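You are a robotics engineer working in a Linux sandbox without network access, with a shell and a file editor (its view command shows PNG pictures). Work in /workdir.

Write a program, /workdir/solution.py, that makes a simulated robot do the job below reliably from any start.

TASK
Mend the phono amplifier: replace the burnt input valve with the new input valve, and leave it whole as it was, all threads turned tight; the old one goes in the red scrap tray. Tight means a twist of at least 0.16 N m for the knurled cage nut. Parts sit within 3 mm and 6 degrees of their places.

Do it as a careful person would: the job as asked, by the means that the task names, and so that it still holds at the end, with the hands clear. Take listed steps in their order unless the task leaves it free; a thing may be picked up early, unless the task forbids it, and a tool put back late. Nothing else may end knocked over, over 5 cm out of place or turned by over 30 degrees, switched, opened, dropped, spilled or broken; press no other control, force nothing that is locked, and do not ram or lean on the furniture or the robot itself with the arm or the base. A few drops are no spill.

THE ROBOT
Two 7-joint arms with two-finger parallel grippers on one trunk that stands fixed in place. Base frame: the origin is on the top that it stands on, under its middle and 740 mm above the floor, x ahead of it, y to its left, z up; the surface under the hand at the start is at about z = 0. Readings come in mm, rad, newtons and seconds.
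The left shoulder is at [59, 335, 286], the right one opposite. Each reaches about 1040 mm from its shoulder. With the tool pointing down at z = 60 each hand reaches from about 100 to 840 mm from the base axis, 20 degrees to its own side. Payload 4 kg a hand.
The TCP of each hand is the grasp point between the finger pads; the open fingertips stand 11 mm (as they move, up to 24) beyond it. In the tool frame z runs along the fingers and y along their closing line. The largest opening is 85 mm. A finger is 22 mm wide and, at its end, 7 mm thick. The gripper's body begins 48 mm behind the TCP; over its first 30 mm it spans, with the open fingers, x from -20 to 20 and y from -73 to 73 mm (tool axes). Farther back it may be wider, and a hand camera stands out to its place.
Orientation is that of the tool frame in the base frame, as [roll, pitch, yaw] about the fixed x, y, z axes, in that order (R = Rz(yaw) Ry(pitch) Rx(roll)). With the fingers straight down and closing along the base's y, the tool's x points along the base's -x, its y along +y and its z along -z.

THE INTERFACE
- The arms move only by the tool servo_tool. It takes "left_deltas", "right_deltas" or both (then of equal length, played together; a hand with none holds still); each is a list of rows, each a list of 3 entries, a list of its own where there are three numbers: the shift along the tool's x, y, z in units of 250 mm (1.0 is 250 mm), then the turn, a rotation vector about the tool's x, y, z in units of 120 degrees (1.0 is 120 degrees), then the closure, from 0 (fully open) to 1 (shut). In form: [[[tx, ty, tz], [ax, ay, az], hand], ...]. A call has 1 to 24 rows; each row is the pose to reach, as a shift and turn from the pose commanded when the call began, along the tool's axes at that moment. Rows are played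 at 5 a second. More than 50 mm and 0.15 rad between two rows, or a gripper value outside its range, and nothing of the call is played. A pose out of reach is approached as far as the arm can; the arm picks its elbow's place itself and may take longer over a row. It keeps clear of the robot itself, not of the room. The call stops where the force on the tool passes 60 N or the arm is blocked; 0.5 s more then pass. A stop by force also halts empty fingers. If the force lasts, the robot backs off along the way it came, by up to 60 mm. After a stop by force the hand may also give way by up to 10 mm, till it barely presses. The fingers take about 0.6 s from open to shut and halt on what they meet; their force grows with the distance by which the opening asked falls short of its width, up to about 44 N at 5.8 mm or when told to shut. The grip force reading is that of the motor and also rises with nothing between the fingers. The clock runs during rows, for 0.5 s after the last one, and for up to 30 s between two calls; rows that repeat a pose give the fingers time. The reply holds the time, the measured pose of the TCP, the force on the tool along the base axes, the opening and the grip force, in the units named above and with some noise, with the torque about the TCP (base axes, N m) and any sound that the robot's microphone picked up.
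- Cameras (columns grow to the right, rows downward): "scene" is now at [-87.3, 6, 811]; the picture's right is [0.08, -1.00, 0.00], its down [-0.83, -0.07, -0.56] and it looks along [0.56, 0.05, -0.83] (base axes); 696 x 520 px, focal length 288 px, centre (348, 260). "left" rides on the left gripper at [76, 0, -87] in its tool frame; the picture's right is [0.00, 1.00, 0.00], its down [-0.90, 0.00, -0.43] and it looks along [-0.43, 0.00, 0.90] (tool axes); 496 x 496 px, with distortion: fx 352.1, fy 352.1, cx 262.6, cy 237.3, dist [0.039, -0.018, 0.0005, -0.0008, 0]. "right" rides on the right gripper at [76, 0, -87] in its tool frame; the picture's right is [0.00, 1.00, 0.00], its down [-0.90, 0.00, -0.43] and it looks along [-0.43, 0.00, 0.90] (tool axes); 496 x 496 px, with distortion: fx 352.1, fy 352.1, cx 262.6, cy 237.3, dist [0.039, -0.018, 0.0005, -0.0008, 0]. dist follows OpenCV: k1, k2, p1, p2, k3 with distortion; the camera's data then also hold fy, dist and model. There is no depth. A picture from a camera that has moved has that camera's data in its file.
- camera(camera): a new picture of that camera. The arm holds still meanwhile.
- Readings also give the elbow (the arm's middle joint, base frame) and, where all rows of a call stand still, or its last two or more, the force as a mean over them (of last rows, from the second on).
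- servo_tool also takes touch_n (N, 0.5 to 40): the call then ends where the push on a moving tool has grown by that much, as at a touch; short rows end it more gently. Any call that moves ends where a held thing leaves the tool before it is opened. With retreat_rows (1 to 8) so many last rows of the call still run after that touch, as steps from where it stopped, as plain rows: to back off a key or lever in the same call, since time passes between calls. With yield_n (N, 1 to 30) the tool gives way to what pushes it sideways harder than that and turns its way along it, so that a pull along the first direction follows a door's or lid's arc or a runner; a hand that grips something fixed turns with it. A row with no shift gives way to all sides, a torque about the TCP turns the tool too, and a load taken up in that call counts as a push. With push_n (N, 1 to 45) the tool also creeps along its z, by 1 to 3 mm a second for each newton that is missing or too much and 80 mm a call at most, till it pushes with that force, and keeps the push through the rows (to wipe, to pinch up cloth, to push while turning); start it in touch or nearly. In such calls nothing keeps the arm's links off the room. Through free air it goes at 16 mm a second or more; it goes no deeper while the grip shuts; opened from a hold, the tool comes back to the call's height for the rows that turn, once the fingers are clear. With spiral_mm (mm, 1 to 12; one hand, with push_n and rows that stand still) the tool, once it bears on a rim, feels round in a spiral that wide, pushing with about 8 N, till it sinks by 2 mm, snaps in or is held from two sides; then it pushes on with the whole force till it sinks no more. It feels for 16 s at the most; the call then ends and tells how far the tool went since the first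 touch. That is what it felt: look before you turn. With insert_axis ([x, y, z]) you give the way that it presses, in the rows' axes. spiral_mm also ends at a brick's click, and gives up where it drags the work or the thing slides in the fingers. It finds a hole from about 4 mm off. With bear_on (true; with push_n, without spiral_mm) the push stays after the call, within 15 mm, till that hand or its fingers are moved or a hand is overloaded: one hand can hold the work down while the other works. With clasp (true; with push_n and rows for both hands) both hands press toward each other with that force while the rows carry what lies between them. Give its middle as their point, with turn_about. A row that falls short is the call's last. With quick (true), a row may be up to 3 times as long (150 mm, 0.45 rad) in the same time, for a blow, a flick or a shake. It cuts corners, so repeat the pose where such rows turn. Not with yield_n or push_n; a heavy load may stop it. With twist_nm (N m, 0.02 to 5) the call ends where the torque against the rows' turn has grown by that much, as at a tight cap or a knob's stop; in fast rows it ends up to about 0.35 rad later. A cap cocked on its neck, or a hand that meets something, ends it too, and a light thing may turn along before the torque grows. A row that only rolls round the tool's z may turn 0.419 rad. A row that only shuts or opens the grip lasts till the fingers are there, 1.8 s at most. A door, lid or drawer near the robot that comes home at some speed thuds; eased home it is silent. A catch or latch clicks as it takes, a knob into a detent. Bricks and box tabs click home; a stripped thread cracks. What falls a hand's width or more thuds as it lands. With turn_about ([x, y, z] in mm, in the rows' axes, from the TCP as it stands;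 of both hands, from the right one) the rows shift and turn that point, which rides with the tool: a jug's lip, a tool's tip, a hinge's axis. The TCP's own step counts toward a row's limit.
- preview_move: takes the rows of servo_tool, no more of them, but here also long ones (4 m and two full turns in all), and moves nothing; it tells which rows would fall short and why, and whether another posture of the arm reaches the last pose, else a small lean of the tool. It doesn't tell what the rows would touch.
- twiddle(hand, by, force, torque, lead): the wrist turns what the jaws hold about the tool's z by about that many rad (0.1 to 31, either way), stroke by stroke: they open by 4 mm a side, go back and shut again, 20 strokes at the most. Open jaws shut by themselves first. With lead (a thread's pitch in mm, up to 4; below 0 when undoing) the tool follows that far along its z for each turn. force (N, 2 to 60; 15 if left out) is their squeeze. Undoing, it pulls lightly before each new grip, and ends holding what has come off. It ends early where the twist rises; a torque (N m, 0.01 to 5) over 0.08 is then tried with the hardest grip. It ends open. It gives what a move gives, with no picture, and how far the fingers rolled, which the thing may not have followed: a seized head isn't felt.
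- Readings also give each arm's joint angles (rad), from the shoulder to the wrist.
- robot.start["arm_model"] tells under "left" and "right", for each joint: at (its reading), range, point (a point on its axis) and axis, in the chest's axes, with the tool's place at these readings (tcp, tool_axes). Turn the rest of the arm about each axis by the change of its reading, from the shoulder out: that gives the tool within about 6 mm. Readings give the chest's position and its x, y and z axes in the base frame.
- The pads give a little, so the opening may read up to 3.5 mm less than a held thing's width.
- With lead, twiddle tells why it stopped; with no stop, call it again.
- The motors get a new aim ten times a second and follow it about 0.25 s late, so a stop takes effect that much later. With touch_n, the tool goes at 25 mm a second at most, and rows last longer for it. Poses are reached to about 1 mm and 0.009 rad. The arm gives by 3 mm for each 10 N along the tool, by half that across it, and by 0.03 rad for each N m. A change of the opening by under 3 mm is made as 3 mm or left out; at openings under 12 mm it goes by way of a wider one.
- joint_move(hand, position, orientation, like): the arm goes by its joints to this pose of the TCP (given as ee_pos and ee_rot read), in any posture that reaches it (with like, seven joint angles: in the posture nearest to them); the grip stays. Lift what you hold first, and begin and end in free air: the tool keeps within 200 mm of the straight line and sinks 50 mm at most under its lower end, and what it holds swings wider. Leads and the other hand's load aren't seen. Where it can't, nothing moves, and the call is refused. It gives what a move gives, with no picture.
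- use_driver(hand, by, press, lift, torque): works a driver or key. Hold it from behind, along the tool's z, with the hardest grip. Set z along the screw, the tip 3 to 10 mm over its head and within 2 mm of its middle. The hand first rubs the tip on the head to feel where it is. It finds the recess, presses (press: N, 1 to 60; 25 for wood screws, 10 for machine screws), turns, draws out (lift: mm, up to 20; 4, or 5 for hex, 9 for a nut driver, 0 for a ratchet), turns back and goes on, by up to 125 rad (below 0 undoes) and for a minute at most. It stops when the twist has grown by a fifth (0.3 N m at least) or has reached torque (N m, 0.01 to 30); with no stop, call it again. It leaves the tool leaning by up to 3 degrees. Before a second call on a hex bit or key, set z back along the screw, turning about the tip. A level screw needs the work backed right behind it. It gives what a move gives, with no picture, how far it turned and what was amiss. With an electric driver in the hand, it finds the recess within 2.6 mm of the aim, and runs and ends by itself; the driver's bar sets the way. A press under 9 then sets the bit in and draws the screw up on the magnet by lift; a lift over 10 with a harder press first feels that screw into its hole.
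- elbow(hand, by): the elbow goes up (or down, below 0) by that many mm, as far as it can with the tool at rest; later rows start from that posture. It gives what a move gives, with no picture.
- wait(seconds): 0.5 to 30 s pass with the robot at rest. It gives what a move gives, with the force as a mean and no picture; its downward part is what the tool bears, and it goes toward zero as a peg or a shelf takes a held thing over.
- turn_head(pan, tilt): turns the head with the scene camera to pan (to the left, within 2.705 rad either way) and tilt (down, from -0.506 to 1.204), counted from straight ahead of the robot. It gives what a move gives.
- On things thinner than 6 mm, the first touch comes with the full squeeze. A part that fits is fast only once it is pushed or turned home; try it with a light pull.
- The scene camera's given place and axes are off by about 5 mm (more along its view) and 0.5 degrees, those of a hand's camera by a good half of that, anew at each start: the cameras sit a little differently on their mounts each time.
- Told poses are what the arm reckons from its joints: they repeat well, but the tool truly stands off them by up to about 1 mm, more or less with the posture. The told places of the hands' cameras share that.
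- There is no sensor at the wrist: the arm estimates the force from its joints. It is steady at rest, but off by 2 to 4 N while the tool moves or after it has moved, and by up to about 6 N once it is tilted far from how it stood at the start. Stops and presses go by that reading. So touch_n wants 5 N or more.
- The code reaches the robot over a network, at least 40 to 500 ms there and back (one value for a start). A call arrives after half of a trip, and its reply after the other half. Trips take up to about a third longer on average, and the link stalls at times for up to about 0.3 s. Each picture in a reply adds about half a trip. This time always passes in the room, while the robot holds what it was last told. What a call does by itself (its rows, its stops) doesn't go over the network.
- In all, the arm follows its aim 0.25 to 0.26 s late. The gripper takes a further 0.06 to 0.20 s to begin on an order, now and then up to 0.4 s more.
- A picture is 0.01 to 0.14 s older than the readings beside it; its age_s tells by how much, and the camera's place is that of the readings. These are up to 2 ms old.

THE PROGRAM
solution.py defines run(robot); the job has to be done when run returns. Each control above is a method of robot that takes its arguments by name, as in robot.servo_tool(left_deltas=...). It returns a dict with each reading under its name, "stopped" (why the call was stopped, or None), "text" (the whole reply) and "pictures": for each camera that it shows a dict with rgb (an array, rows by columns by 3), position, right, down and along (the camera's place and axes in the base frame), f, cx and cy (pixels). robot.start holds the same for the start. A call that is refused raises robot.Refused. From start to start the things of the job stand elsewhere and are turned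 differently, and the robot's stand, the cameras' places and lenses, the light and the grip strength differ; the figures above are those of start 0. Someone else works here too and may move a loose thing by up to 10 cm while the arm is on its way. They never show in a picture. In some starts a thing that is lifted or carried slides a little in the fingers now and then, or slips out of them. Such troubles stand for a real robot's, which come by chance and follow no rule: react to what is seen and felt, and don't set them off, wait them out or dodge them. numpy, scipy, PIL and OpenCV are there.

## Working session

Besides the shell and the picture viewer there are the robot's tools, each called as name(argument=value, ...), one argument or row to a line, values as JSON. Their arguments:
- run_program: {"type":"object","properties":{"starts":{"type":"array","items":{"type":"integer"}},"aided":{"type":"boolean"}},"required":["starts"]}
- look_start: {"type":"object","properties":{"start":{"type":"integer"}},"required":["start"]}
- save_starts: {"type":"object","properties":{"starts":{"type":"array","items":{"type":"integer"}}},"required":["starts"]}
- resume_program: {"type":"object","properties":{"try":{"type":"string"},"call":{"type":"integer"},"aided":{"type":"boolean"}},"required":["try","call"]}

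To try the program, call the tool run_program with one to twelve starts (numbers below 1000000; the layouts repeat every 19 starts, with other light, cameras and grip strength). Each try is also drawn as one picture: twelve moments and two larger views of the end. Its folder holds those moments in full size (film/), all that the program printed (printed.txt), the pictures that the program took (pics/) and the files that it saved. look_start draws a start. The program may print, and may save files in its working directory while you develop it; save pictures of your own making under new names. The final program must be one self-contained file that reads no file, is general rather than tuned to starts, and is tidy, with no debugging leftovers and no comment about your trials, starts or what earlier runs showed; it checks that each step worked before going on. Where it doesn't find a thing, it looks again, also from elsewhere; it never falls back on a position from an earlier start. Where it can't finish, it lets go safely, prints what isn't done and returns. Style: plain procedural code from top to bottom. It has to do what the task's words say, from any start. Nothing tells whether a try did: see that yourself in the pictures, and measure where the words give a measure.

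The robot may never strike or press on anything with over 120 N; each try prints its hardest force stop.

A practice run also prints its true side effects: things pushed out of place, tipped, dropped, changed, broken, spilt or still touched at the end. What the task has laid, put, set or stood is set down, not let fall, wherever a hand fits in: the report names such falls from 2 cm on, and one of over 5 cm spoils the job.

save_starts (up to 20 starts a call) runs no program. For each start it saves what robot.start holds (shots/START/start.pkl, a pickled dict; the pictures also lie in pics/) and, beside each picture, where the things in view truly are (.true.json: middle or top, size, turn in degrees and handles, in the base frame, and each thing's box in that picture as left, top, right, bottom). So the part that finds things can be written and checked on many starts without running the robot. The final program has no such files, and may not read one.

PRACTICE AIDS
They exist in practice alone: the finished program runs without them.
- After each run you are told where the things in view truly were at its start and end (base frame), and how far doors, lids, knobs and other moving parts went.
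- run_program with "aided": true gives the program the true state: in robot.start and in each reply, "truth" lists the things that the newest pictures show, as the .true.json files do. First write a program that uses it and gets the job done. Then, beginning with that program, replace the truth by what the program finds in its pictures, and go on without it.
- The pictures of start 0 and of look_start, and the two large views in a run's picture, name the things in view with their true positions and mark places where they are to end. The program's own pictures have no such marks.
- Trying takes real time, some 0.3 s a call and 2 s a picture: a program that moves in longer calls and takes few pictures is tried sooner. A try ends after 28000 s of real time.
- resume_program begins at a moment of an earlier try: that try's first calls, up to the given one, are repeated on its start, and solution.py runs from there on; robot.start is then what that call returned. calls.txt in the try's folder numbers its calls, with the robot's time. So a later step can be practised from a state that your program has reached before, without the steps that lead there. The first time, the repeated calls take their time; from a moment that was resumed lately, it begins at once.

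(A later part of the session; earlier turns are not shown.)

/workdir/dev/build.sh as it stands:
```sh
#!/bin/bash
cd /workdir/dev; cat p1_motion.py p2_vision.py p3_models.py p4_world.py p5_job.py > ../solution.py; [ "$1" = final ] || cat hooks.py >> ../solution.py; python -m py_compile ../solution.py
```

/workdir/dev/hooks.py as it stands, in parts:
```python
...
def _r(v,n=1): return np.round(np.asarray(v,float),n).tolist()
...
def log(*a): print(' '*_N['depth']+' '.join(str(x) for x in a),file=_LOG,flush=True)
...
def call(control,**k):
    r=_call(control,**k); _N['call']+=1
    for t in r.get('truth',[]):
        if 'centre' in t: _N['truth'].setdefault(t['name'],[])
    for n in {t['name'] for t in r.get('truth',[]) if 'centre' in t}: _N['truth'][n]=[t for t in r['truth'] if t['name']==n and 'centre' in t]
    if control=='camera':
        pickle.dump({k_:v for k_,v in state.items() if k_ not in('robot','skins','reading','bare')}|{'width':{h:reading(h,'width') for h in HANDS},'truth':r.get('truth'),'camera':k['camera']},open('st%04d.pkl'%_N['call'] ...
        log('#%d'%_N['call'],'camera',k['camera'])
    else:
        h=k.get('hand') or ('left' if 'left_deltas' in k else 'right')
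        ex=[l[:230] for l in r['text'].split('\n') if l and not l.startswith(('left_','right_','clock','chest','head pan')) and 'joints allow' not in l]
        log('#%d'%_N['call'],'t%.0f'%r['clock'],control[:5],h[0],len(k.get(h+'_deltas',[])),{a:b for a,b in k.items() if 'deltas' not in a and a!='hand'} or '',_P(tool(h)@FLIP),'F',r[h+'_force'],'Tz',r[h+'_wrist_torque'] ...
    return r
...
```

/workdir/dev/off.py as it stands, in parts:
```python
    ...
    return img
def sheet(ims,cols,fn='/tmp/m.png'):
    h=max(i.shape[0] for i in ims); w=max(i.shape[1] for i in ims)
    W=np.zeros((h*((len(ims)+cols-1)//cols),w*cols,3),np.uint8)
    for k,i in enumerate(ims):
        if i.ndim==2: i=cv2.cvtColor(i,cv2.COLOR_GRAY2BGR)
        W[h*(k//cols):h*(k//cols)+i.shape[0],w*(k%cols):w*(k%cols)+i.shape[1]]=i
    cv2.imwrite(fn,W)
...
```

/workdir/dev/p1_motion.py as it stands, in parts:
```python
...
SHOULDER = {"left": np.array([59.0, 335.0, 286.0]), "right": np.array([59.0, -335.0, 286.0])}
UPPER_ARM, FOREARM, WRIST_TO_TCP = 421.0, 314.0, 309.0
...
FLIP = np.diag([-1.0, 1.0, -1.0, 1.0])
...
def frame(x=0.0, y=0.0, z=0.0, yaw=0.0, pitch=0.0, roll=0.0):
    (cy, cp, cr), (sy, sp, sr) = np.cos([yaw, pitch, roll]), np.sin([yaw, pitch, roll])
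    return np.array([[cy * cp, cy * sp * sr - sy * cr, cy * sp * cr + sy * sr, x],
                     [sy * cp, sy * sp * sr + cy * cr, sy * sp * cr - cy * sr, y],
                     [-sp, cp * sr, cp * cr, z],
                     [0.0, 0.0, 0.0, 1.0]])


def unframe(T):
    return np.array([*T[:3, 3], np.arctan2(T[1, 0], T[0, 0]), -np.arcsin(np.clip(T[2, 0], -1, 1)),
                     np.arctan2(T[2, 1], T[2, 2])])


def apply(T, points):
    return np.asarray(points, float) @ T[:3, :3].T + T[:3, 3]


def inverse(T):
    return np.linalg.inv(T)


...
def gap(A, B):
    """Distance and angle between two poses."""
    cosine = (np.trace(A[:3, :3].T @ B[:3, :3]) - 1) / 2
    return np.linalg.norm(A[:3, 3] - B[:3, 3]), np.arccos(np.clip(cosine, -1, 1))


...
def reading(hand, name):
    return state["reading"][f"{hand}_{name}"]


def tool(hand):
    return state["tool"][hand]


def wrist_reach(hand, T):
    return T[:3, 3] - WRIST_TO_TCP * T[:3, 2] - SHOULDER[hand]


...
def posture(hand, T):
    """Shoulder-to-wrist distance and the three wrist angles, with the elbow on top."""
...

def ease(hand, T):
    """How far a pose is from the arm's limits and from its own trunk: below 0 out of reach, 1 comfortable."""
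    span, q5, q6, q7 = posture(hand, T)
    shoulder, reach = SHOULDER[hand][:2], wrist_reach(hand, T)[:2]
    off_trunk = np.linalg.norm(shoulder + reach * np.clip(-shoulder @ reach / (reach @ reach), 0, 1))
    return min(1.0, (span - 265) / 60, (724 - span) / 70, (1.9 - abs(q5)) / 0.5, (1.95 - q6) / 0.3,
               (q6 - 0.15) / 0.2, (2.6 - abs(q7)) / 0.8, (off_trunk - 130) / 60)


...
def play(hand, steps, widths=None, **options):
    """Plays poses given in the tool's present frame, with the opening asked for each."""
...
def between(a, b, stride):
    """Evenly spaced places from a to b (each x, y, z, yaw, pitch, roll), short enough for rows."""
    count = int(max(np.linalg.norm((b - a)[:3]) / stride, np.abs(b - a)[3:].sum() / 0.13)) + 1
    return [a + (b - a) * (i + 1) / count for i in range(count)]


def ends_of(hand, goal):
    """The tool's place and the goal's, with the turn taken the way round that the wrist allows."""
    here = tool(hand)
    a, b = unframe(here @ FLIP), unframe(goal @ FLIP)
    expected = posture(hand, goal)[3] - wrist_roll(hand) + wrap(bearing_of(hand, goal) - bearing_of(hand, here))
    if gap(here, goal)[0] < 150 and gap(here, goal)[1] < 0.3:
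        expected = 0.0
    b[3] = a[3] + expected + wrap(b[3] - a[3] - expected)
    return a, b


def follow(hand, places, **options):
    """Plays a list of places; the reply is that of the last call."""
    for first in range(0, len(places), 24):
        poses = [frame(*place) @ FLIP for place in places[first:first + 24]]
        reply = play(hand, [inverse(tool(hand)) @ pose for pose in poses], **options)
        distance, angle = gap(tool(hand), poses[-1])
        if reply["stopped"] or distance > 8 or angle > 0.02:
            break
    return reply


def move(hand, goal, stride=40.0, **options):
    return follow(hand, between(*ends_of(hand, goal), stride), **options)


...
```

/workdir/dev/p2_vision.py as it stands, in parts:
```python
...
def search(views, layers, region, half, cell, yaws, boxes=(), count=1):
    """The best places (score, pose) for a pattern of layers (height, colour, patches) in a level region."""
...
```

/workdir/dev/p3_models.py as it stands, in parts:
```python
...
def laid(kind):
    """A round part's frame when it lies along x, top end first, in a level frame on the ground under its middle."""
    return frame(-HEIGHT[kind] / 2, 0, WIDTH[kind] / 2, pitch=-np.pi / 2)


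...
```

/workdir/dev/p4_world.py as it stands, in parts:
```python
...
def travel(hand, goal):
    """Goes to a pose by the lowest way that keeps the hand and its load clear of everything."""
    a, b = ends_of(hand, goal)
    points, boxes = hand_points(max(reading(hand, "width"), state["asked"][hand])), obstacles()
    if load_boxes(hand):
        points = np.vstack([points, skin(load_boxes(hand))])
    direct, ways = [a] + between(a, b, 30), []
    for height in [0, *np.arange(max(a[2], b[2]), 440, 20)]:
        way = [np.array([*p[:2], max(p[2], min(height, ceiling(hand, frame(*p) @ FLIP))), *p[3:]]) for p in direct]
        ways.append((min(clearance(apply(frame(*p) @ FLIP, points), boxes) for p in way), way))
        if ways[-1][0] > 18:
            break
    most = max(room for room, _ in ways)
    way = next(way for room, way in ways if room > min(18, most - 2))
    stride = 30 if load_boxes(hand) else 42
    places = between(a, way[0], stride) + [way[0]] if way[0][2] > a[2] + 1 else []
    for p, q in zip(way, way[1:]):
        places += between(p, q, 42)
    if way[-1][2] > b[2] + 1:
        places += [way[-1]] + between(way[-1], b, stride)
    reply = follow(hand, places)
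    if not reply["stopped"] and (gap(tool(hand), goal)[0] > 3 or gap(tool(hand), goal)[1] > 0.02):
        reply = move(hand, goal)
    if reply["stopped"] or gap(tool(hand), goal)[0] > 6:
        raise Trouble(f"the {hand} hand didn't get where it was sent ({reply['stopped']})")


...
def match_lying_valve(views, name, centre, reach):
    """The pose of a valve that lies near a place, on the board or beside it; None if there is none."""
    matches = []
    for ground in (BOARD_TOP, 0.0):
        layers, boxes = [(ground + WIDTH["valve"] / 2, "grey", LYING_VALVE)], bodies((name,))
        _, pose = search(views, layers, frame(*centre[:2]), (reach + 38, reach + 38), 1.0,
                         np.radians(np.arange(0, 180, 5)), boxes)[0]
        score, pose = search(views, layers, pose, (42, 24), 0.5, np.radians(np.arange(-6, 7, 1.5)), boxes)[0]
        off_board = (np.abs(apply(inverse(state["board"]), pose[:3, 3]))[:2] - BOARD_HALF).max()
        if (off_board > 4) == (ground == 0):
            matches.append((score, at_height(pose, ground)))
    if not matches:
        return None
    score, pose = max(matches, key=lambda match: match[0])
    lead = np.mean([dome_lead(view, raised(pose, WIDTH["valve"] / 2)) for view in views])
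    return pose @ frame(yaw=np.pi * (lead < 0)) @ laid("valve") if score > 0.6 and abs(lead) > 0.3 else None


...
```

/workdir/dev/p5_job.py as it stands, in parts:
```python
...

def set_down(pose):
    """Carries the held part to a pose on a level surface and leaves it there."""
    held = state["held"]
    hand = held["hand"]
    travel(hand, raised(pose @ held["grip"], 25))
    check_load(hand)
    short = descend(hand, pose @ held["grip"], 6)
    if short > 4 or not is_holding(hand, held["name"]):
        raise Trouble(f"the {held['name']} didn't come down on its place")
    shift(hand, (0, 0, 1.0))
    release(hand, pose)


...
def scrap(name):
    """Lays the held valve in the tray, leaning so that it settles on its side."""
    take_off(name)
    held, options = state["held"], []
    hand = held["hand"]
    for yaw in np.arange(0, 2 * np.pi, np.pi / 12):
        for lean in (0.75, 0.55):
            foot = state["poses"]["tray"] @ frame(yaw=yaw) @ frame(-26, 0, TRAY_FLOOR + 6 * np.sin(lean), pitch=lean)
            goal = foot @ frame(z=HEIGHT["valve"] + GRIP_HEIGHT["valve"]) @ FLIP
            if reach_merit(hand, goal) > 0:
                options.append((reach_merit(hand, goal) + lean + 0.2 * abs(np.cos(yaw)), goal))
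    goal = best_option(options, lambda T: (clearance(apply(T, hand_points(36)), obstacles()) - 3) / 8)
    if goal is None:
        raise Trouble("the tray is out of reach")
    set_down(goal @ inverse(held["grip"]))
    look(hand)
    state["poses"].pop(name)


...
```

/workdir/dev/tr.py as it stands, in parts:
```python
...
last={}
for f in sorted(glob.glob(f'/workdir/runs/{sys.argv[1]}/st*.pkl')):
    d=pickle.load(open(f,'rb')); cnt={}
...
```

```bash
cd /workdir/dev; cat > t14.py <<'E'
from off import *
import re
def P(x,y,z,a,b,c=0): return frame(x,y,z,*np.radians([a,b,c]))@FLIP
def elev(hand,T):
    r=wrist_reach(hand,T); s=np.linalg.norm(r)
    return np.degrees(np.arcsin(r[2]/s)+np.arccos(min(1,(s*s+421**2-314**2)/(2*s*421))))
for run in sys.argv[1:]:
  for l in open(f'../runs/{run}/log.txt'):
    m=re.search(r'#(\d+) t\d+ servo (.) (\d+) .*?\[([-\d., ]+)\]\[([-\d., ]+)\].* q (\[.*?\])',l)
    if m and int(m[3])>4 and int(m[3])!=23:
        h={'l':'left','r':'right'}[m[2]]; T=P(*eval(m[4]),*eval(m[5])); p=posture(h,T)
        print(m[1],m[2],m[3],'lean',eval(m[5])[1],'model span %.0f q5 %.1f q6 %.1f q7 %.1f elev %.0f'%(p[0],-p[1],p[2],-p[3],elev(h,T)),'real q3,5,7',m[6])
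E
python t14.py 012_start1 012_start13 | head -70
```

```text
1 l 24 lean -0.0 model span 511 q5 0.0 q6 1.6 q7 0.6 elev 93 real q3,5,7 [0.1, 0.0, 0.6]
2 l 7 lean 0.3 model span 544 q5 0.0 q6 1.6 q7 -0.0 elev 86 real q3,5,7 [0.3, -0.0, 0.0]
3 r 24 lean 0.1 model span 521 q5 -0.0 q6 1.6 q7 -0.6 elev 91 real q3,5,7 [-0.6, 0.0, 0.7]
4 r 7 lean 0.1 model span 546 q5 0.0 q6 1.6 q7 0.0 elev 86 real q3,5,7 [-0.6, 0.1, -0.1]
7 r 21 lean -0.2 model span 620 q5 0.0 q6 1.5 q7 0.0 elev 60 real q3,5,7 [-1.1, 0.6, -0.4]
9 r 15 lean 0.1 model span 583 q5 0.0 q6 1.3 q7 1.9 elev 58 real q3,5,7 [-0.6, 0.3, -2.2]
11 r 15 lean 0.3 model span 545 q5 -0.0 q6 1.1 q7 -0.0 elev 61 real q3,5,7 [-1.1, 0.6, -0.5]
13 r 15 lean 0.2 model span 584 q5 -0.0 q6 1.3 q7 -1.9 elev 57 real q3,5,7 [-1.4, 1.0, 1.3]
15 r 24 lean 0.2 model span 515 q5 -0.0 q6 1.5 q7 -0.2 elev 89 real q3,5,7 [-1.6, 0.3, -0.2]
17 l 22 lean -0.3 model span 638 q5 -0.0 q6 1.5 q7 -0.0 elev 57 real q3,5,7 [-0.5, 0.3, -0.2]
19 l 15 lean -0.0 model span 604 q5 0.0 q6 1.3 q7 1.9 elev 54 real q3,5,7 [-0.9, 0.6, 1.5]
21 l 15 lean -0.2 model span 572 q5 0.0 q6 1.2 q7 -0.0 elev 58 real q3,5,7 [-0.5, 0.3, -0.2]
23 l 15 lean -0.0 model span 606 q5 -0.0 q6 1.3 q7 -1.9 elev 54 real q3,5,7 [-0.0, 0.0, -1.9]
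25 l 19 lean -0.1 model span 682 q5 -0.0 q6 1.6 q7 0.0 elev 47 real q3,5,7 [-0.5, 0.4, -0.2]
27 l 7 lean 0.2 model span 645 q5 0.0 q6 1.5 q7 0.0 elev 55 real q3,5,7 [-0.5, 0.3, -0.2]
29 l 6 lean -0.2 model span 656 q5 -0.0 q6 1.5 q7 -0.0 elev 53 real q3,5,7 [-0.4, 0.3, -0.2]
31 l 6 lean 5.7 model span 658 q5 0.0 q6 1.5 q7 0.0 elev 52 real q3,5,7 [-0.3, 0.2, -0.1]
33 l 14 lean -0.3 model span 492 q5 -0.0 q6 0.9 q7 0.9 elev 59 real q3,5,7 [-0.7, 0.5, 0.5]
35 l 14 lean -0.2 model span 493 q5 0.0 q6 0.9 q7 -0.9 elev 59 real q3,5,7 [-0.2, 0.2, -1.1]
37 l 15 lean -17.6 model span 593 q5 -0.1 q6 1.3 q7 0.2 elev 40 real q3,5,7 [-0.5, 0.4, -0.0]
42 l 6 lean -17.2 model span 570 q5 -0.1 q6 1.2 q7 0.2 elev 40 real q3,5,7 [-0.5, 0.5, -0.1]
44 l 21 lean -17.4 model span 650 q5 0.3 q6 1.1 q7 -1.7 elev 30 real q3,5,7 [-0.2, -0.2, -1.8]
46 l 11 lean -17.0 model span 650 q5 0.3 q6 1.0 q7 -1.7 elev 28 real q3,5,7 [-0.2, -0.2, -1.8]
50 l 24 lean 28.0 model span 533 q5 0.5 q6 0.4 q7 0.9 elev 43 real q3,5,7 [-0.5, 0.6, -0.0]
51 l 9 lean 44.8 model span 617 q5 0.9 q6 1.1 q7 2.1 elev 29 real q3,5,7 [-1.3, 0.6, 1.2]
1 l 24 lean 0.1 model span 515 q5 0.0 q6 1.6 q7 0.6 elev 94 real q3,5,7 [0.5, 0.0, 0.6]
2 l 7 lean -0.3 model span 546 q5 0.0 q6 1.6 q7 -0.0 elev 86 real q3,5,7 [0.7, -0.1, 0.1]
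3 r 24 lean -0.1 model span 516 q5 0.0 q6 1.6 q7 -0.7 elev 93 real q3,5,7 [1.0, 0.2, 0.5]
4 r 7 lean -0.0 model span 546 q5 -0.0 q6 1.6 q7 0.0 elev 86 real q3,5,7 [1.4, -0.2, 0.2]
10 l 15 lean -0.1 model span 585 q5 -0.0 q6 1.3 q7 1.9 elev 57 real q3,5,7 [-0.7, 0.4, 1.6]
12 l 15 lean -0.0 model span 549 q5 -0.0 q6 1.2 q7 -0.0 elev 61 real q3,5,7 [-0.2, 0.1, -0.1]
14 l 15 lean -0.1 model span 584 q5 0.0 q6 1.2 q7 -1.9 elev 57 real q3,5,7 [0.2, -0.1, -1.8]
16 l 24 lean -0.0 model span 547 q5 -0.0 q6 1.6 q7 -0.0 elev 86 real q3,5,7 [1.3, -0.1, 0.2]
18 r 19 lean -0.0 model span 546 q5 0.0 q6 1.4 q7 -0.0 elev 73 real q3,5,7 [0.5, -0.1, 0.2]
20 r 15 lean -0.1 model span 508 q5 -0.0 q6 1.1 q7 1.9 elev 68 real q3,5,7 [0.9, -0.4, -1.6]
22 r 15 lean -0.1 model span 472 q5 0.0 q6 1.0 q7 0.0 elev 71 real q3,5,7 [0.4, -0.2, 0.2]
24 r 15 lean -0.0 model span 508 q5 -0.0 q6 1.1 q7 -2.0 elev 68 real q3,5,7 [0.0, -0.0, 2.0]
26 r 18 lean -0.4 model span 655 q5 -0.0 q6 1.5 q7 -0.0 elev 53 real q3,5,7 [0.6, -0.3, 0.2]
28 r 7 lean 0.3 model span 607 q5 0.0 q6 1.4 q7 0.0 elev 62 real q3,5,7 [0.5, -0.2, 0.2]
30 r 6 lean -0.0 model span 614 q5 -0.0 q6 1.4 q7 0.0 elev 60 real q3,5,7 [0.4, -0.2, 0.1]
32 r 6 lean 11.2 model span 564 q5 -0.0 q6 1.2 q7 -0.0 elev 68 real q3,5,7 [0.3, -0.1, 0.1]
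34 r 10 lean -0.1 model span 493 q5 -0.0 q6 0.9 q7 0.9 elev 59 real q3,5,7 [0.5, -0.3, -0.6]
36 r 14 lean 0.1 model span 493 q5 -0.0 q6 0.9 q7 -0.9 elev 59 real q3,5,7 [0.0, -0.0, 0.9]
38 r 5 lean -0.1 model span 487 q5 -0.0 q6 0.8 q7 -0.3 elev 53 real q3,5,7 [0.2, -0.1, 0.4]
43 r 6 lean 0.3 model span 479 q5 -0.0 q6 0.7 q7 -0.4 elev 51 real q3,5,7 [0.1, -0.1, 0.5]
45 r 24 lean 0.1 model span 603 q5 0.0 q6 1.2 q7 1.5 elev 49 real q3,5,7 [0.8, -0.5, -1.1]
46 r 5 lean -0.0 model span 574 q5 -0.0 q6 0.9 q7 1.5 elev 41 real q3,5,7 [0.7, -0.6, -1.1]
48 r 11 lean 0.1 model span 573 q5 0.0 q6 0.9 q7 1.5 elev 38 real q3,5,7 [0.7, -0.6, -1.0]
52 r 24 lean 34.7 model span 500 q5 -0.9 q6 0.7 q7 -2.0 elev 46 real q3,5,7 [-0.7, -0.1, 1.3]
53 r 9 lean 44.6 model span 642 q5 -0.7 q6 1.5 q7 -2.3 elev 26 real q3,5,7 [-0.9, 0.1, 1.9]
58 r 6 lean 44.9 model span 624 q5 -0.7 q6 1.4 q7 -2.3 elev 27 real q3,5,7 [-0.9, 0.1, 1.8]
60 r 24 lean -8.9 model span 626 q5 -0.0 q6 1.3 q7 0.2 elev 37 real q3,5,7 [0.1, -0.1, -0.1]
61 r 17 lean -45.2 model span 628 q5 -0.7 q6 1.4 q7 0.8 elev 27 real q3,5,7 [0.0, -0.7, -0.8]
63 r 11 lean -45.2 model span 628 q5 -0.7 q6 1.4 q7 0.8 elev 25 real q3,5,7 [0.0, -0.7, -0.8]
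67 r 15 lean -0.0 model span 483 q5 0.0 q6 1.0 q7 1.9 elev 69 real q3,5,7 [0.4, -0.2, -1.7]
81 r 7 lean -0.0 model span 474 q5 0.0 q6 1.0 q7 2.8 elev 68 real q3,5,7 [-1.2, 0.7, 2.9]
85 r 11 lean -0.2 model span 430 q5 0.0 q6 0.5 q7 -1.7 elev 51 real q3,5,7 [-0.4, 0.5, 1.2]
89 r 24 lean 0.1 model span 513 q5 0.0 q6 1.1 q7 1.5 elev 65 real q3,5,7 [-0.1, 0.0, -1.5]
104 r 7 lean 0.1 model span 521 q5 0.0 q6 1.1 q7 2.8 elev 62 real q3,5,7 [-1.0, 0.6, 3.0]
106 r 22 lean -0.1 model span 541 q5 0.0 q6 0.8 q7 -1.4 elev 44 real q3,5,7 [-0.4, 0.4, 1.1]
108 r 11 lean -0.4 model span 536 q5 0.0 q6 0.8 q7 -1.4 elev 42 real q3,5,7 [-0.4, 0.4, 1.1]
112 r 11 lean 0.1 model span 489 q5 -0.0 q6 1.0 q7 -1.3 elev 65 real q3,5,7 [-0.4, 0.2, 1.1]
117 r 10 lean 0.2 model span 483 q5 -0.0 q6 0.9 q7 -1.3 elev 64 real q3,5,7 [-0.4, 0.2, 1.1]
121 r 11 lean 0.3 model span 508 q5 -0.0 q6 0.8 q7 0.0 elev 51 real q3,5,7 [-0.0, 0.0, -0.0]
125 r 14 lean -0.0 model span 491 q5 0.0 q6 1.0 q7 -1.3 elev 65 real q3,5,7 [-0.5, 0.3, 1.0]
130 r 10 lean 0.2 model span 483 q5 -0.0 q6 1.0 q7 -1.3 elev 64 real q3,5,7 [-0.5, 0.3, 1.0]
132 r 17 lean 0.5 model span 478 q5 -0.0 q6 0.7 q7 0.3 elev 50 real q3,5,7 [-0.2, 0.2, -0.4]
134 r 11 lean 0.1 model span 475 q5 -0.0 q6 0.6 q7 0.3 elev 48 real q3,5,7 [-0.2, 0.2, -0.4]
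138 r 22 lean 0.2 model span 473 q5 0.0 q6 0.9 q7 1.8 elev 65 real q3,5,7 [0.3, -0.1, -1.6]
143 r 10 lean 0.2 model span 464 q5 0.0 q6 0.9 q7 1.8 elev 64 real q3,5,7 [0.3, -0.1, -1.6]
```

```bash
cd /workdir/dev; cat > pic.py <<'E'
# usage: pic.py run cols scale call numbers... (crop optional via env CROP=x0,y0,x1,y1)
import sys,glob,os,cv2,numpy as np
run=f'/workdir/runs/{sys.argv[1]}'
def picture_of(run,n):
    st=sorted(glob.glob(run+'/st*.pkl')); ps=[p for p in sorted(glob.glob(run+'/pics/*.png')) if not os.path.basename(p).startswith('000')]
    return ps[[int(s[-8:-4]) for s in st].index(n)]
if __name__=='__main__':
    cols=int(sys.argv[2]); sc=float(sys.argv[3]); ims=[]
    for n in sys.argv[4:]:
        r=run
        if ':' in n: r,n=n.split(':'); r='/workdir/runs/'+r
        f=picture_of(r,int(n)); im=cv2.imread(f)
        if 'scene' not in f: im=im[::-1,::-1]
        if os.environ.get('CROP'):
            x0,y0,x1,y1=map(int,os.environ['CROP'].split(',')); im=im[y0:y1,x0:x1]
        im=cv2.resize(im,None,fx=sc,fy=sc,interpolation=cv2.INTER_CUBIC if sc>1 else cv2.INTER_AREA); cv2.putText(im,n,(3,14),0,.5,(0,255,255),1); ims.append(im)
    h=max(i.shape[0] for i in ims); w=max(i.shape[1] for i in ims)
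    W=np.zeros((h*((len(ims)+cols-1)//cols),w*cols,3),np.uint8)
    for k,i in enumerate(ims): W[h*(k//cols):h*(k//cols)+i.shape[0],w*(k%cols):w*(k%cols)+i.shape[1]]=i
    cv2.imwrite('/tmp/m.png',W)
E
CROP=90,0,380,330 python pic.py 012_start13 4 1.3 41 56 59 62 152 154 157 165
```

```text
(no output)
```

View /tmp/m.png

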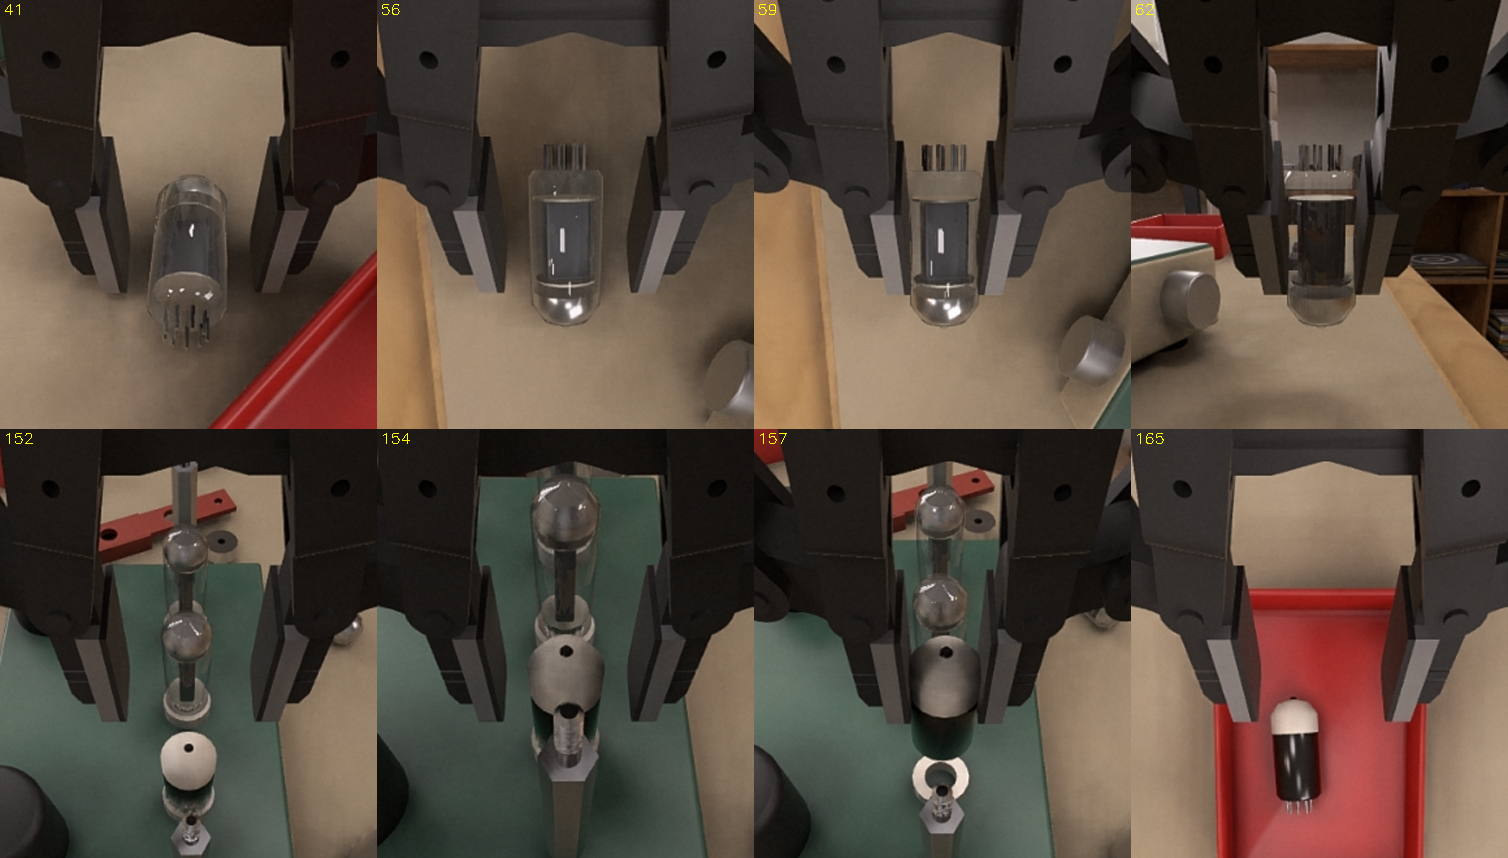

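```bash
cd /workdir/dev; cat > ed.py <<'E'
def sub(f,a,b):
    s=open(f).read(); assert s.count(a)==1,(f,a,s.count(a)); open(f,'w').write(s.replace(a,b))
def cut(f,a,b,new):
    s=open(f).read(); assert s.count(a)==1,(f,a,s.count(a)); i=s.index(a); j=s.index(b,i) if b else len(s); open(f,'w').write(s[:i]+new+s[j:])
E
python - <<'E'
from ed import *
sub('p1_motion.py','''def apply(T, points):''','''def pose_at(place):
    """The tool pose for a place: x, y, z, the heading, and the lean from straight down about the base's x and y."""
    T = frame(*place[:4]) @ FLIP
    T[:3, :3] = cv2.Rodrigues(np.array([place[4], place[5], 0.0]))[0] @ T[:3, :3]
    return T


def place_of(T):
    lean = np.array([T[1, 2], -T[0, 2]]) / np.sinc(np.arccos(np.clip(-T[2, 2], -1, 1)) / np.pi)
    level = cv2.Rodrigues(np.array([*-lean, 0.0]))[0] @ T[:3, :3]
    return np.array([*T[:3, 3], np.arctan2(-level[1, 0], -level[0, 0]), *lean])


def apply(T, points):''')
sub('p1_motion.py','''def ease(hand, T):''','''def elbow_rise(hand, T):
    """The upper arm's angle over the level, with the elbow on top."""
    reach = wrist_reach(hand, T)
    span = np.linalg.norm(reach)
    return np.arcsin(reach[2] / span) + np.arccos(
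        np.clip((span ** 2 + UPPER_ARM ** 2 - FOREARM ** 2) / (2 * span * UPPER_ARM), -1, 1))


def ease(hand, T):''')
sub('p1_motion.py','''(2.6 - abs(q7)) / 0.8, (off_trunk - 130) / 60)''','''(2.6 - abs(q7)) / 0.8, (off_trunk - 130) / 60, (elbow_rise(hand, T) - 0.33) / 0.25)''')
sub('p1_motion.py','''(each x, y, z, yaw, pitch, roll), short''','''that are short''')
sub('p1_motion.py','''np.abs(b - a)[3:].sum() / 0.13''','''(abs(b[3] - a[3]) + np.linalg.norm((b - a)[4:])) / 0.13''')
sub('p1_motion.py','''a, b = unframe(here @ FLIP), unframe(goal @ FLIP)''','''a, b = place_of(here), place_of(goal)''')
cut('p1_motion.py','def follow(','def move(','''def keep_elbow_up(hand):
    """Raises an elbow that has swung down toward the tall things beside the board."""
    height = reading(hand, "elbow")[2] - SHOULDER[hand][2]
    droop = UPPER_ARM * np.sin(elbow_rise(hand, tool(hand))) - height
    if height < 270 and droop > 25:
        call("elbow", hand=hand, by=float(droop))


def follow(hand, places, **options):
    """Plays a list of places, in shorter calls where the upper arm is low; the reply is that of the last call."""
    poses = [pose_at(place) for place in places]
    while poses:
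        low = [i for i, pose in enumerate(poses[:24]) if elbow_rise(hand, pose) < 0.72 and not options]
        count = min(low[0] + 8, 24) if low else 24
        part, poses = poses[:count], poses[count:]
        reply = play(hand, [inverse(tool(hand)) @ pose for pose in part], **options)
        distance, angle = gap(tool(hand), part[-1])
        if reply["stopped"] or distance > 8 or angle > 0.02:
            break
        if not options and gap(pose_at(places[0]), part[-1])[1] > 0.1:
            keep_elbow_up(hand)
    return reply


''')
s=open('p4_world.py').read().replace('frame(*p) @ FLIP','pose_at(p)'); open('p4_world.py','w').write(s)
sub('p4_world.py','np.pi * (lead < 0)','np.pi * (lead > 0)')
sub('p3_models.py','lies along x, top end first,','lies with its foot toward x,')
sub('p5_job.py','def set_down(pose):','def set_down(pose, leeway=4.0):')
sub('p5_job.py','short > 4 or','short > leeway or')
sub('p5_job.py','set_down(goal @ inverse(held["grip"]))','set_down(goal @ inverse(held["grip"]), 9.0)')
sub('hooks.py',"'q',_r(r[h+'_joint angles'][2::2])","'q',_r(r[h+'_joint angles'][2::2]),'el%.0f'%np.degrees(np.arcsin(min(1,(r[h+'_elbow'][2]-286)/421)))")
E
python - <<'E'
import sys; sys.path.insert(0,'/workdir/dev')
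from off import *
for _ in range(3):
    T=frame(*np.random.randn(3),*np.random.randn(3)*[2,.4,.4])@FLIP; print(np.abs(pose_at(place_of(T))-T).max())
print(place_of(frame(1,2,3,.5)@FLIP))
E
cat > lg.sh <<'E'
#!/bin/bash
# lg.sh run [from-pattern] [n]
awk -v p="${2:-.}" '$0~p{f=1} f' /workdir/runs/$1/log.txt | grep -v 'camera \|> check_load\|> spot_part\|< spot_part True\|> lift\|> release\|> descend\|^  *File\|^    [a-z~^]\|= fit\|= search' | sed -E 's/servo //; s/; the commanded pose now[^"]*//; s/stopped in row/stop/; s/\((right|left) hand\): the force on the tool changed by as much as was asked/touch/; s/-0\.0([^0-9])/0\1/g; s/, /,/g; s/\.0([],])/\1/g' | cut -c1-${W:-230} | head -${3:-150}
E
chmod +x lg.sh; ./build.sh
```

```text
1.1102230246251565e-16
1.1102230246251565e-16
2.220446049250313e-16
[ 1.   2.   3.   0.5  0.  -0. ]
```

run_program(
  starts=[1,2,4,13],
  aided=true,
)

```text
start 1: the program ran to its end; ended at 100 s after 45 calls; force stops 0; side effects: ph new is still touched; picture: runs/013_start1/film.png
truly, at the start (base frame, mm): phono amplifier chassis middle [460.0, -13.0, 74.0], turned 52.0 degrees; valve retainer bar middle [478.0, -27.0, 119.0], turned 52.0 degrees; valve cage middle [478.0, -27.0, 93.0], turned 52.0 degrees; output valve middle [477.0, -27.0, 87.0], turned 52.0 degrees; output valve middle [508.0, 12.0, 87.0], turned 52.0 degrees; new input valve middle [305.0, -73.0, 21.0], turned -163.0 degrees; valve shield middle [447.0, -66.0, 85.0], turned 52.0 degrees; knurled cage nut middle [423.0, -96.0, 134.0], turned 52.0 degrees; knurled cage nut middle [532.0, 42.0, 134.0], turned 52.0 degrees; burnt input valve middle [447.0, -66.0, 81.0], turned 52.0 degrees; red scrap tray top [599.0, 173.0, 15.0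], turned 44.0 degrees; phono amplifier leaflet middle [273.0, 266.0, 133.0], turned 51.0 degrees; beige work board middle [422.0, -18.0, 10.0], turned 44.0 degrees
truly, at the end (base frame, mm): phono amplifier chassis middle [460.0, -13.0, 74.0], turned 52.0 degrees; valve cage middle [478.0, -27.0, 93.0], turned 52.0 degrees; output valve middle [477.0, -27.0, 87.0], turned 52.0 degrees; output valve middle [508.0, 12.0, 87.0], turned 52.0 degrees; new input valve middle [306.0, -72.0, 46.0], turned -165.0 degrees; valve shield middle [447.0, -66.0, 85.0], turned 52.0 degrees; knurled cage nut middle [423.0, -96.0, 134.0], turned 52.0 degrees; knurled cage nut middle [532.0, 42.0, 134.0], turned 52.0 degrees; red scrap tray top [599.0, 173.0, 15.0], turned 44.0 degrees; beige work board middle [422.0, -18.0, 10.0], turned 44.0 degrees; phono amplifier leaflet middle [273.0, 266.0, 133.0], turned 51.0 degrees; scrap tray middle [599.0, 173.0, 25.0], turned 44.0 degrees; band t-shirt middle [-110.0, -183.0, 39.0], its own corners (two of the hem, then the upper outer ends) [[-173.0, -157.0, 1.0], [-104.0, -160.0, 1.0], [-51.0, -265.0, 1.0], [-125.0, -226.0, 1.0]], the middle of its top edge [-111.0, -210.0, 73.0], 15% lying open
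truly, parts that move: postal scale on button slides from 0 (shut) to 3 (open) mm: -0 at the start, -0 to -0 on the way, -0 at the end
EXC Trouble('there is no room for the new valve')

start 2: the program ran to its end; ended at 1063 s after 275 calls; force stops 0; side effects: none; picture: runs/013_start2/film.png
truly, at the start (base frame, mm): phono amplifier chassis middle [301.0, -133.0, 74.0], turned 8.0 degrees; valve retainer bar middle [304.0, -155.0, 119.0], turned 8.0 degrees; valve cage middle [304.0, -155.0, 93.0], turned 8.0 degrees; output valve middle [304.0, -155.0, 87.0], turned 8.0 degrees; output valve middle [354.0, -148.0, 87.0], turned 8.0 degrees; new input valve middle [501.0, -75.0, 21.0], turned 173.0 degrees; valve shield middle [255.0, -162.0, 85.0], turned 8.0 degrees; knurled cage nut middle [217.0, -168.0, 134.0], turned 8.0 degrees; knurled cage nut middle [391.0, -142.0, 134.0], turned 8.0 degrees; burnt input valve middle [255.0, -162.0, 81.0], turned 8.0 degrees; red scrap tray top [611.0, 173.0, 15.0], turned 46.0 degrees; beige work board middle [440.0, -23.0, 10.0], turned 46.0 degrees; scrap tray middle [611.0, 173.0, 25.0], turned 46.0 degrees; phono amplifier leaflet middle [200.0, 203.0, 133.0], turned 48.0 degrees
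truly, at the end (base frame, mm): phono amplifier chassis middle [301.0, -133.0, 74.0], turned 8.0 degrees; valve retainer bar middle [305.0, -155.0, 119.0], turned 9.0 degrees; valve cage middle [303.0, -156.0, 93.0], turned 8.0 degrees; output valve middle [304.0, -155.0, 87.0], turned 8.0 degrees; output valve middle [353.0, -148.0, 87.0], turned 8.0 degrees; new input valve middle [255.0, -162.0, 87.0], turned -96.0 degrees; valve shield middle [254.0, -162.0, 85.0], turned 23.0 degrees; knurled cage nut middle [217.0, -168.0, 134.0], turned -27.0 degrees; knurled cage nut middle [391.0, -142.0, 134.0], turned -70.0 degrees; burnt input valve middle [608.0, 172.0, 25.0], turned -59.0 degrees; red scrap tray top [611.0, 173.0, 15.0], turned 46.0 degrees; postal scale middle [113.0, 792.0, 139.0], turned 135.0 degrees; cd mailer middle [14.0, 580.0, 138.0], turned 135.0 degrees

start 4: the program ran to its end; ended at 542 s after 196 calls; force stops 0; side effects: none; picture: runs/013_start4/film.png
truly, at the start (base frame, mm): phono amplifier chassis middle [458.0, -110.0, 74.0], turned 165.0 degrees; valve retainer bar middle [464.0, -89.0, 119.0], turned 165.0 degrees; valve cage middle [464.0, -89.0, 93.0], turned 165.0 degrees; output valve middle [464.0, -89.0, 87.0], turned 165.0 degrees; output valve middle [416.0, -77.0, 87.0], turned 165.0 degrees; new input valve middle [544.0, 15.0, 21.0], turned 42.0 degrees; valve shield middle [512.0, -102.0, 85.0], turned 165.0 degrees; knurled cage nut middle [549.0, -111.0, 134.0], turned 165.0 degrees; knurled cage nut middle [379.0, -67.0, 134.0], turned 165.0 degrees; red scrap tray top [220.0, 158.0, 15.0], turned 134.0 degrees; beige work board middle [413.0, -17.0, 10.0], turned 134.0 degrees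; scrap tray middle [220.0, 158.0, 25.0], turned 134.0 degrees; phono amplifier leaflet middle [185.0, -208.0, 133.0], turned 130.0 degrees
truly, at the end (base frame, mm): phono amplifier chassis middle [458.0, -111.0, 74.0], turned 165.0 degrees; valve retainer bar middle [618.0, -237.0, 17.0], turned -135.0 degrees; valve cage middle [404.0, 57.0, 46.0], turned 165.0 degrees; output valve middle [464.0, -89.0, 87.0], turned 165.0 degrees; output valve middle [416.0, -77.0, 87.0], turned 165.0 degrees; new input valve middle [512.0, -102.0, 81.0], turned 66.0 degrees; valve shield middle [617.0, -156.0, 43.0], turned 135.0 degrees; knurled cage nut middle [532.0, -269.0, 17.0], turned -68.0 degrees; knurled cage nut middle [317.0, -34.0, 17.0], turned 157.0 degrees; burnt input valve middle [220.0, 154.0, 25.0], turned 43.0 degrees; red scrap tray top [220.0, 158.0, 15.0], turned 134.0 degrees; beige work board middle [413.0, -17.0, 10.0], turned 135.0 degrees; band t-shirt middle [537.0, -534.0, 39.0], its own corners (two of the hem, then the upper outer ends) [[511.0, -597.0, 1.0], [513.0, -528.0, 1.0], [618.0, -475.0, 1.0], [580.0, -549.0, 1.0]], the middle of its top edge [564.0, -535.0, 73.0], 15% lying open; phono amplifier leaflet middle [185.0, -208.0, 133.0], turned 130.0 degrees
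EXC Trouble("the shield isn't where it was")

start 13: the program ran to its end; ended at 84 s after 37 calls; force stops 0; side effects: none; picture: runs/013_start13/film.png
truly, at the start (base frame, mm): phono amplifier chassis middle [381.0, -66.0, 74.0], turned 112.0 degrees; valve retainer bar middle [401.0, -58.0, 119.0], turned 112.0 degrees; valve cage middle [401.0, -58.0, 93.0], turned 112.0 degrees; output valve middle [401.0, -58.0, 87.0], turned 112.0 degrees; output valve middle [383.0, -11.0, 87.0], turned 112.0 degrees; new input valve middle [236.0, 103.0, 21.0], turned -4.0 degrees; valve shield middle [420.0, -104.0, 85.0], turned 112.0 degrees; knurled cage nut middle [434.0, -139.0, 134.0], turned 112.0 degrees; knurled cage nut middle [369.0, 24.0, 134.0], turned 112.0 degrees; red scrap tray top [166.0, 180.0, 15.0], turned 135.0 degrees; phono amplifier leaflet middle [183.0, -216.0, 133.0], turned 137.0 degrees; beige work board middle [361.0, 7.0, 10.0], turned 135.0 degrees
truly, at the end (base frame, mm): phono amplifier chassis middle [381.0, -66.0, 74.0], turned 112.0 degrees; valve retainer bar middle [401.0, -58.0, 119.0], turned 112.0 degrees; valve cage middle [401.0, -58.0, 93.0], turned 112.0 degrees; output valve middle [401.0, -58.0, 87.0], turned 112.0 degrees; output valve middle [383.0, -11.0, 87.0], turned 112.0 degrees; new input valve middle [193.0, 58.0, 21.0], turned 172.0 degrees; valve shield middle [420.0, -104.0, 85.0], turned 112.0 degrees; knurled cage nut middle [434.0, -139.0, 134.0], turned 112.0 degrees; knurled cage nut middle [369.0, 24.0, 134.0], turned 112.0 degrees; burnt input valve middle [420.0, -104.0, 81.0], turned 112.0 degrees; red scrap tray top [166.0, 180.0, 15.0], turned 135.0 degrees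; scrap tray middle [166.0, 180.0, 25.0], turned 135.0 degrees; beige work board middle [361.0, 7.0, 10.0], turned 135.0 degrees; synth lead plug middle [5.0, 254.0, 7.0], turned 135.0 degrees; phono amplifier leaflet middle [183.0, -216.0, 133.0], turned 137.0 degrees; synth lead plug middle [-54.0, 248.0, 7.0], turned 135.0 degrees
EXC Trouble("the new valve isn't where it was")
```

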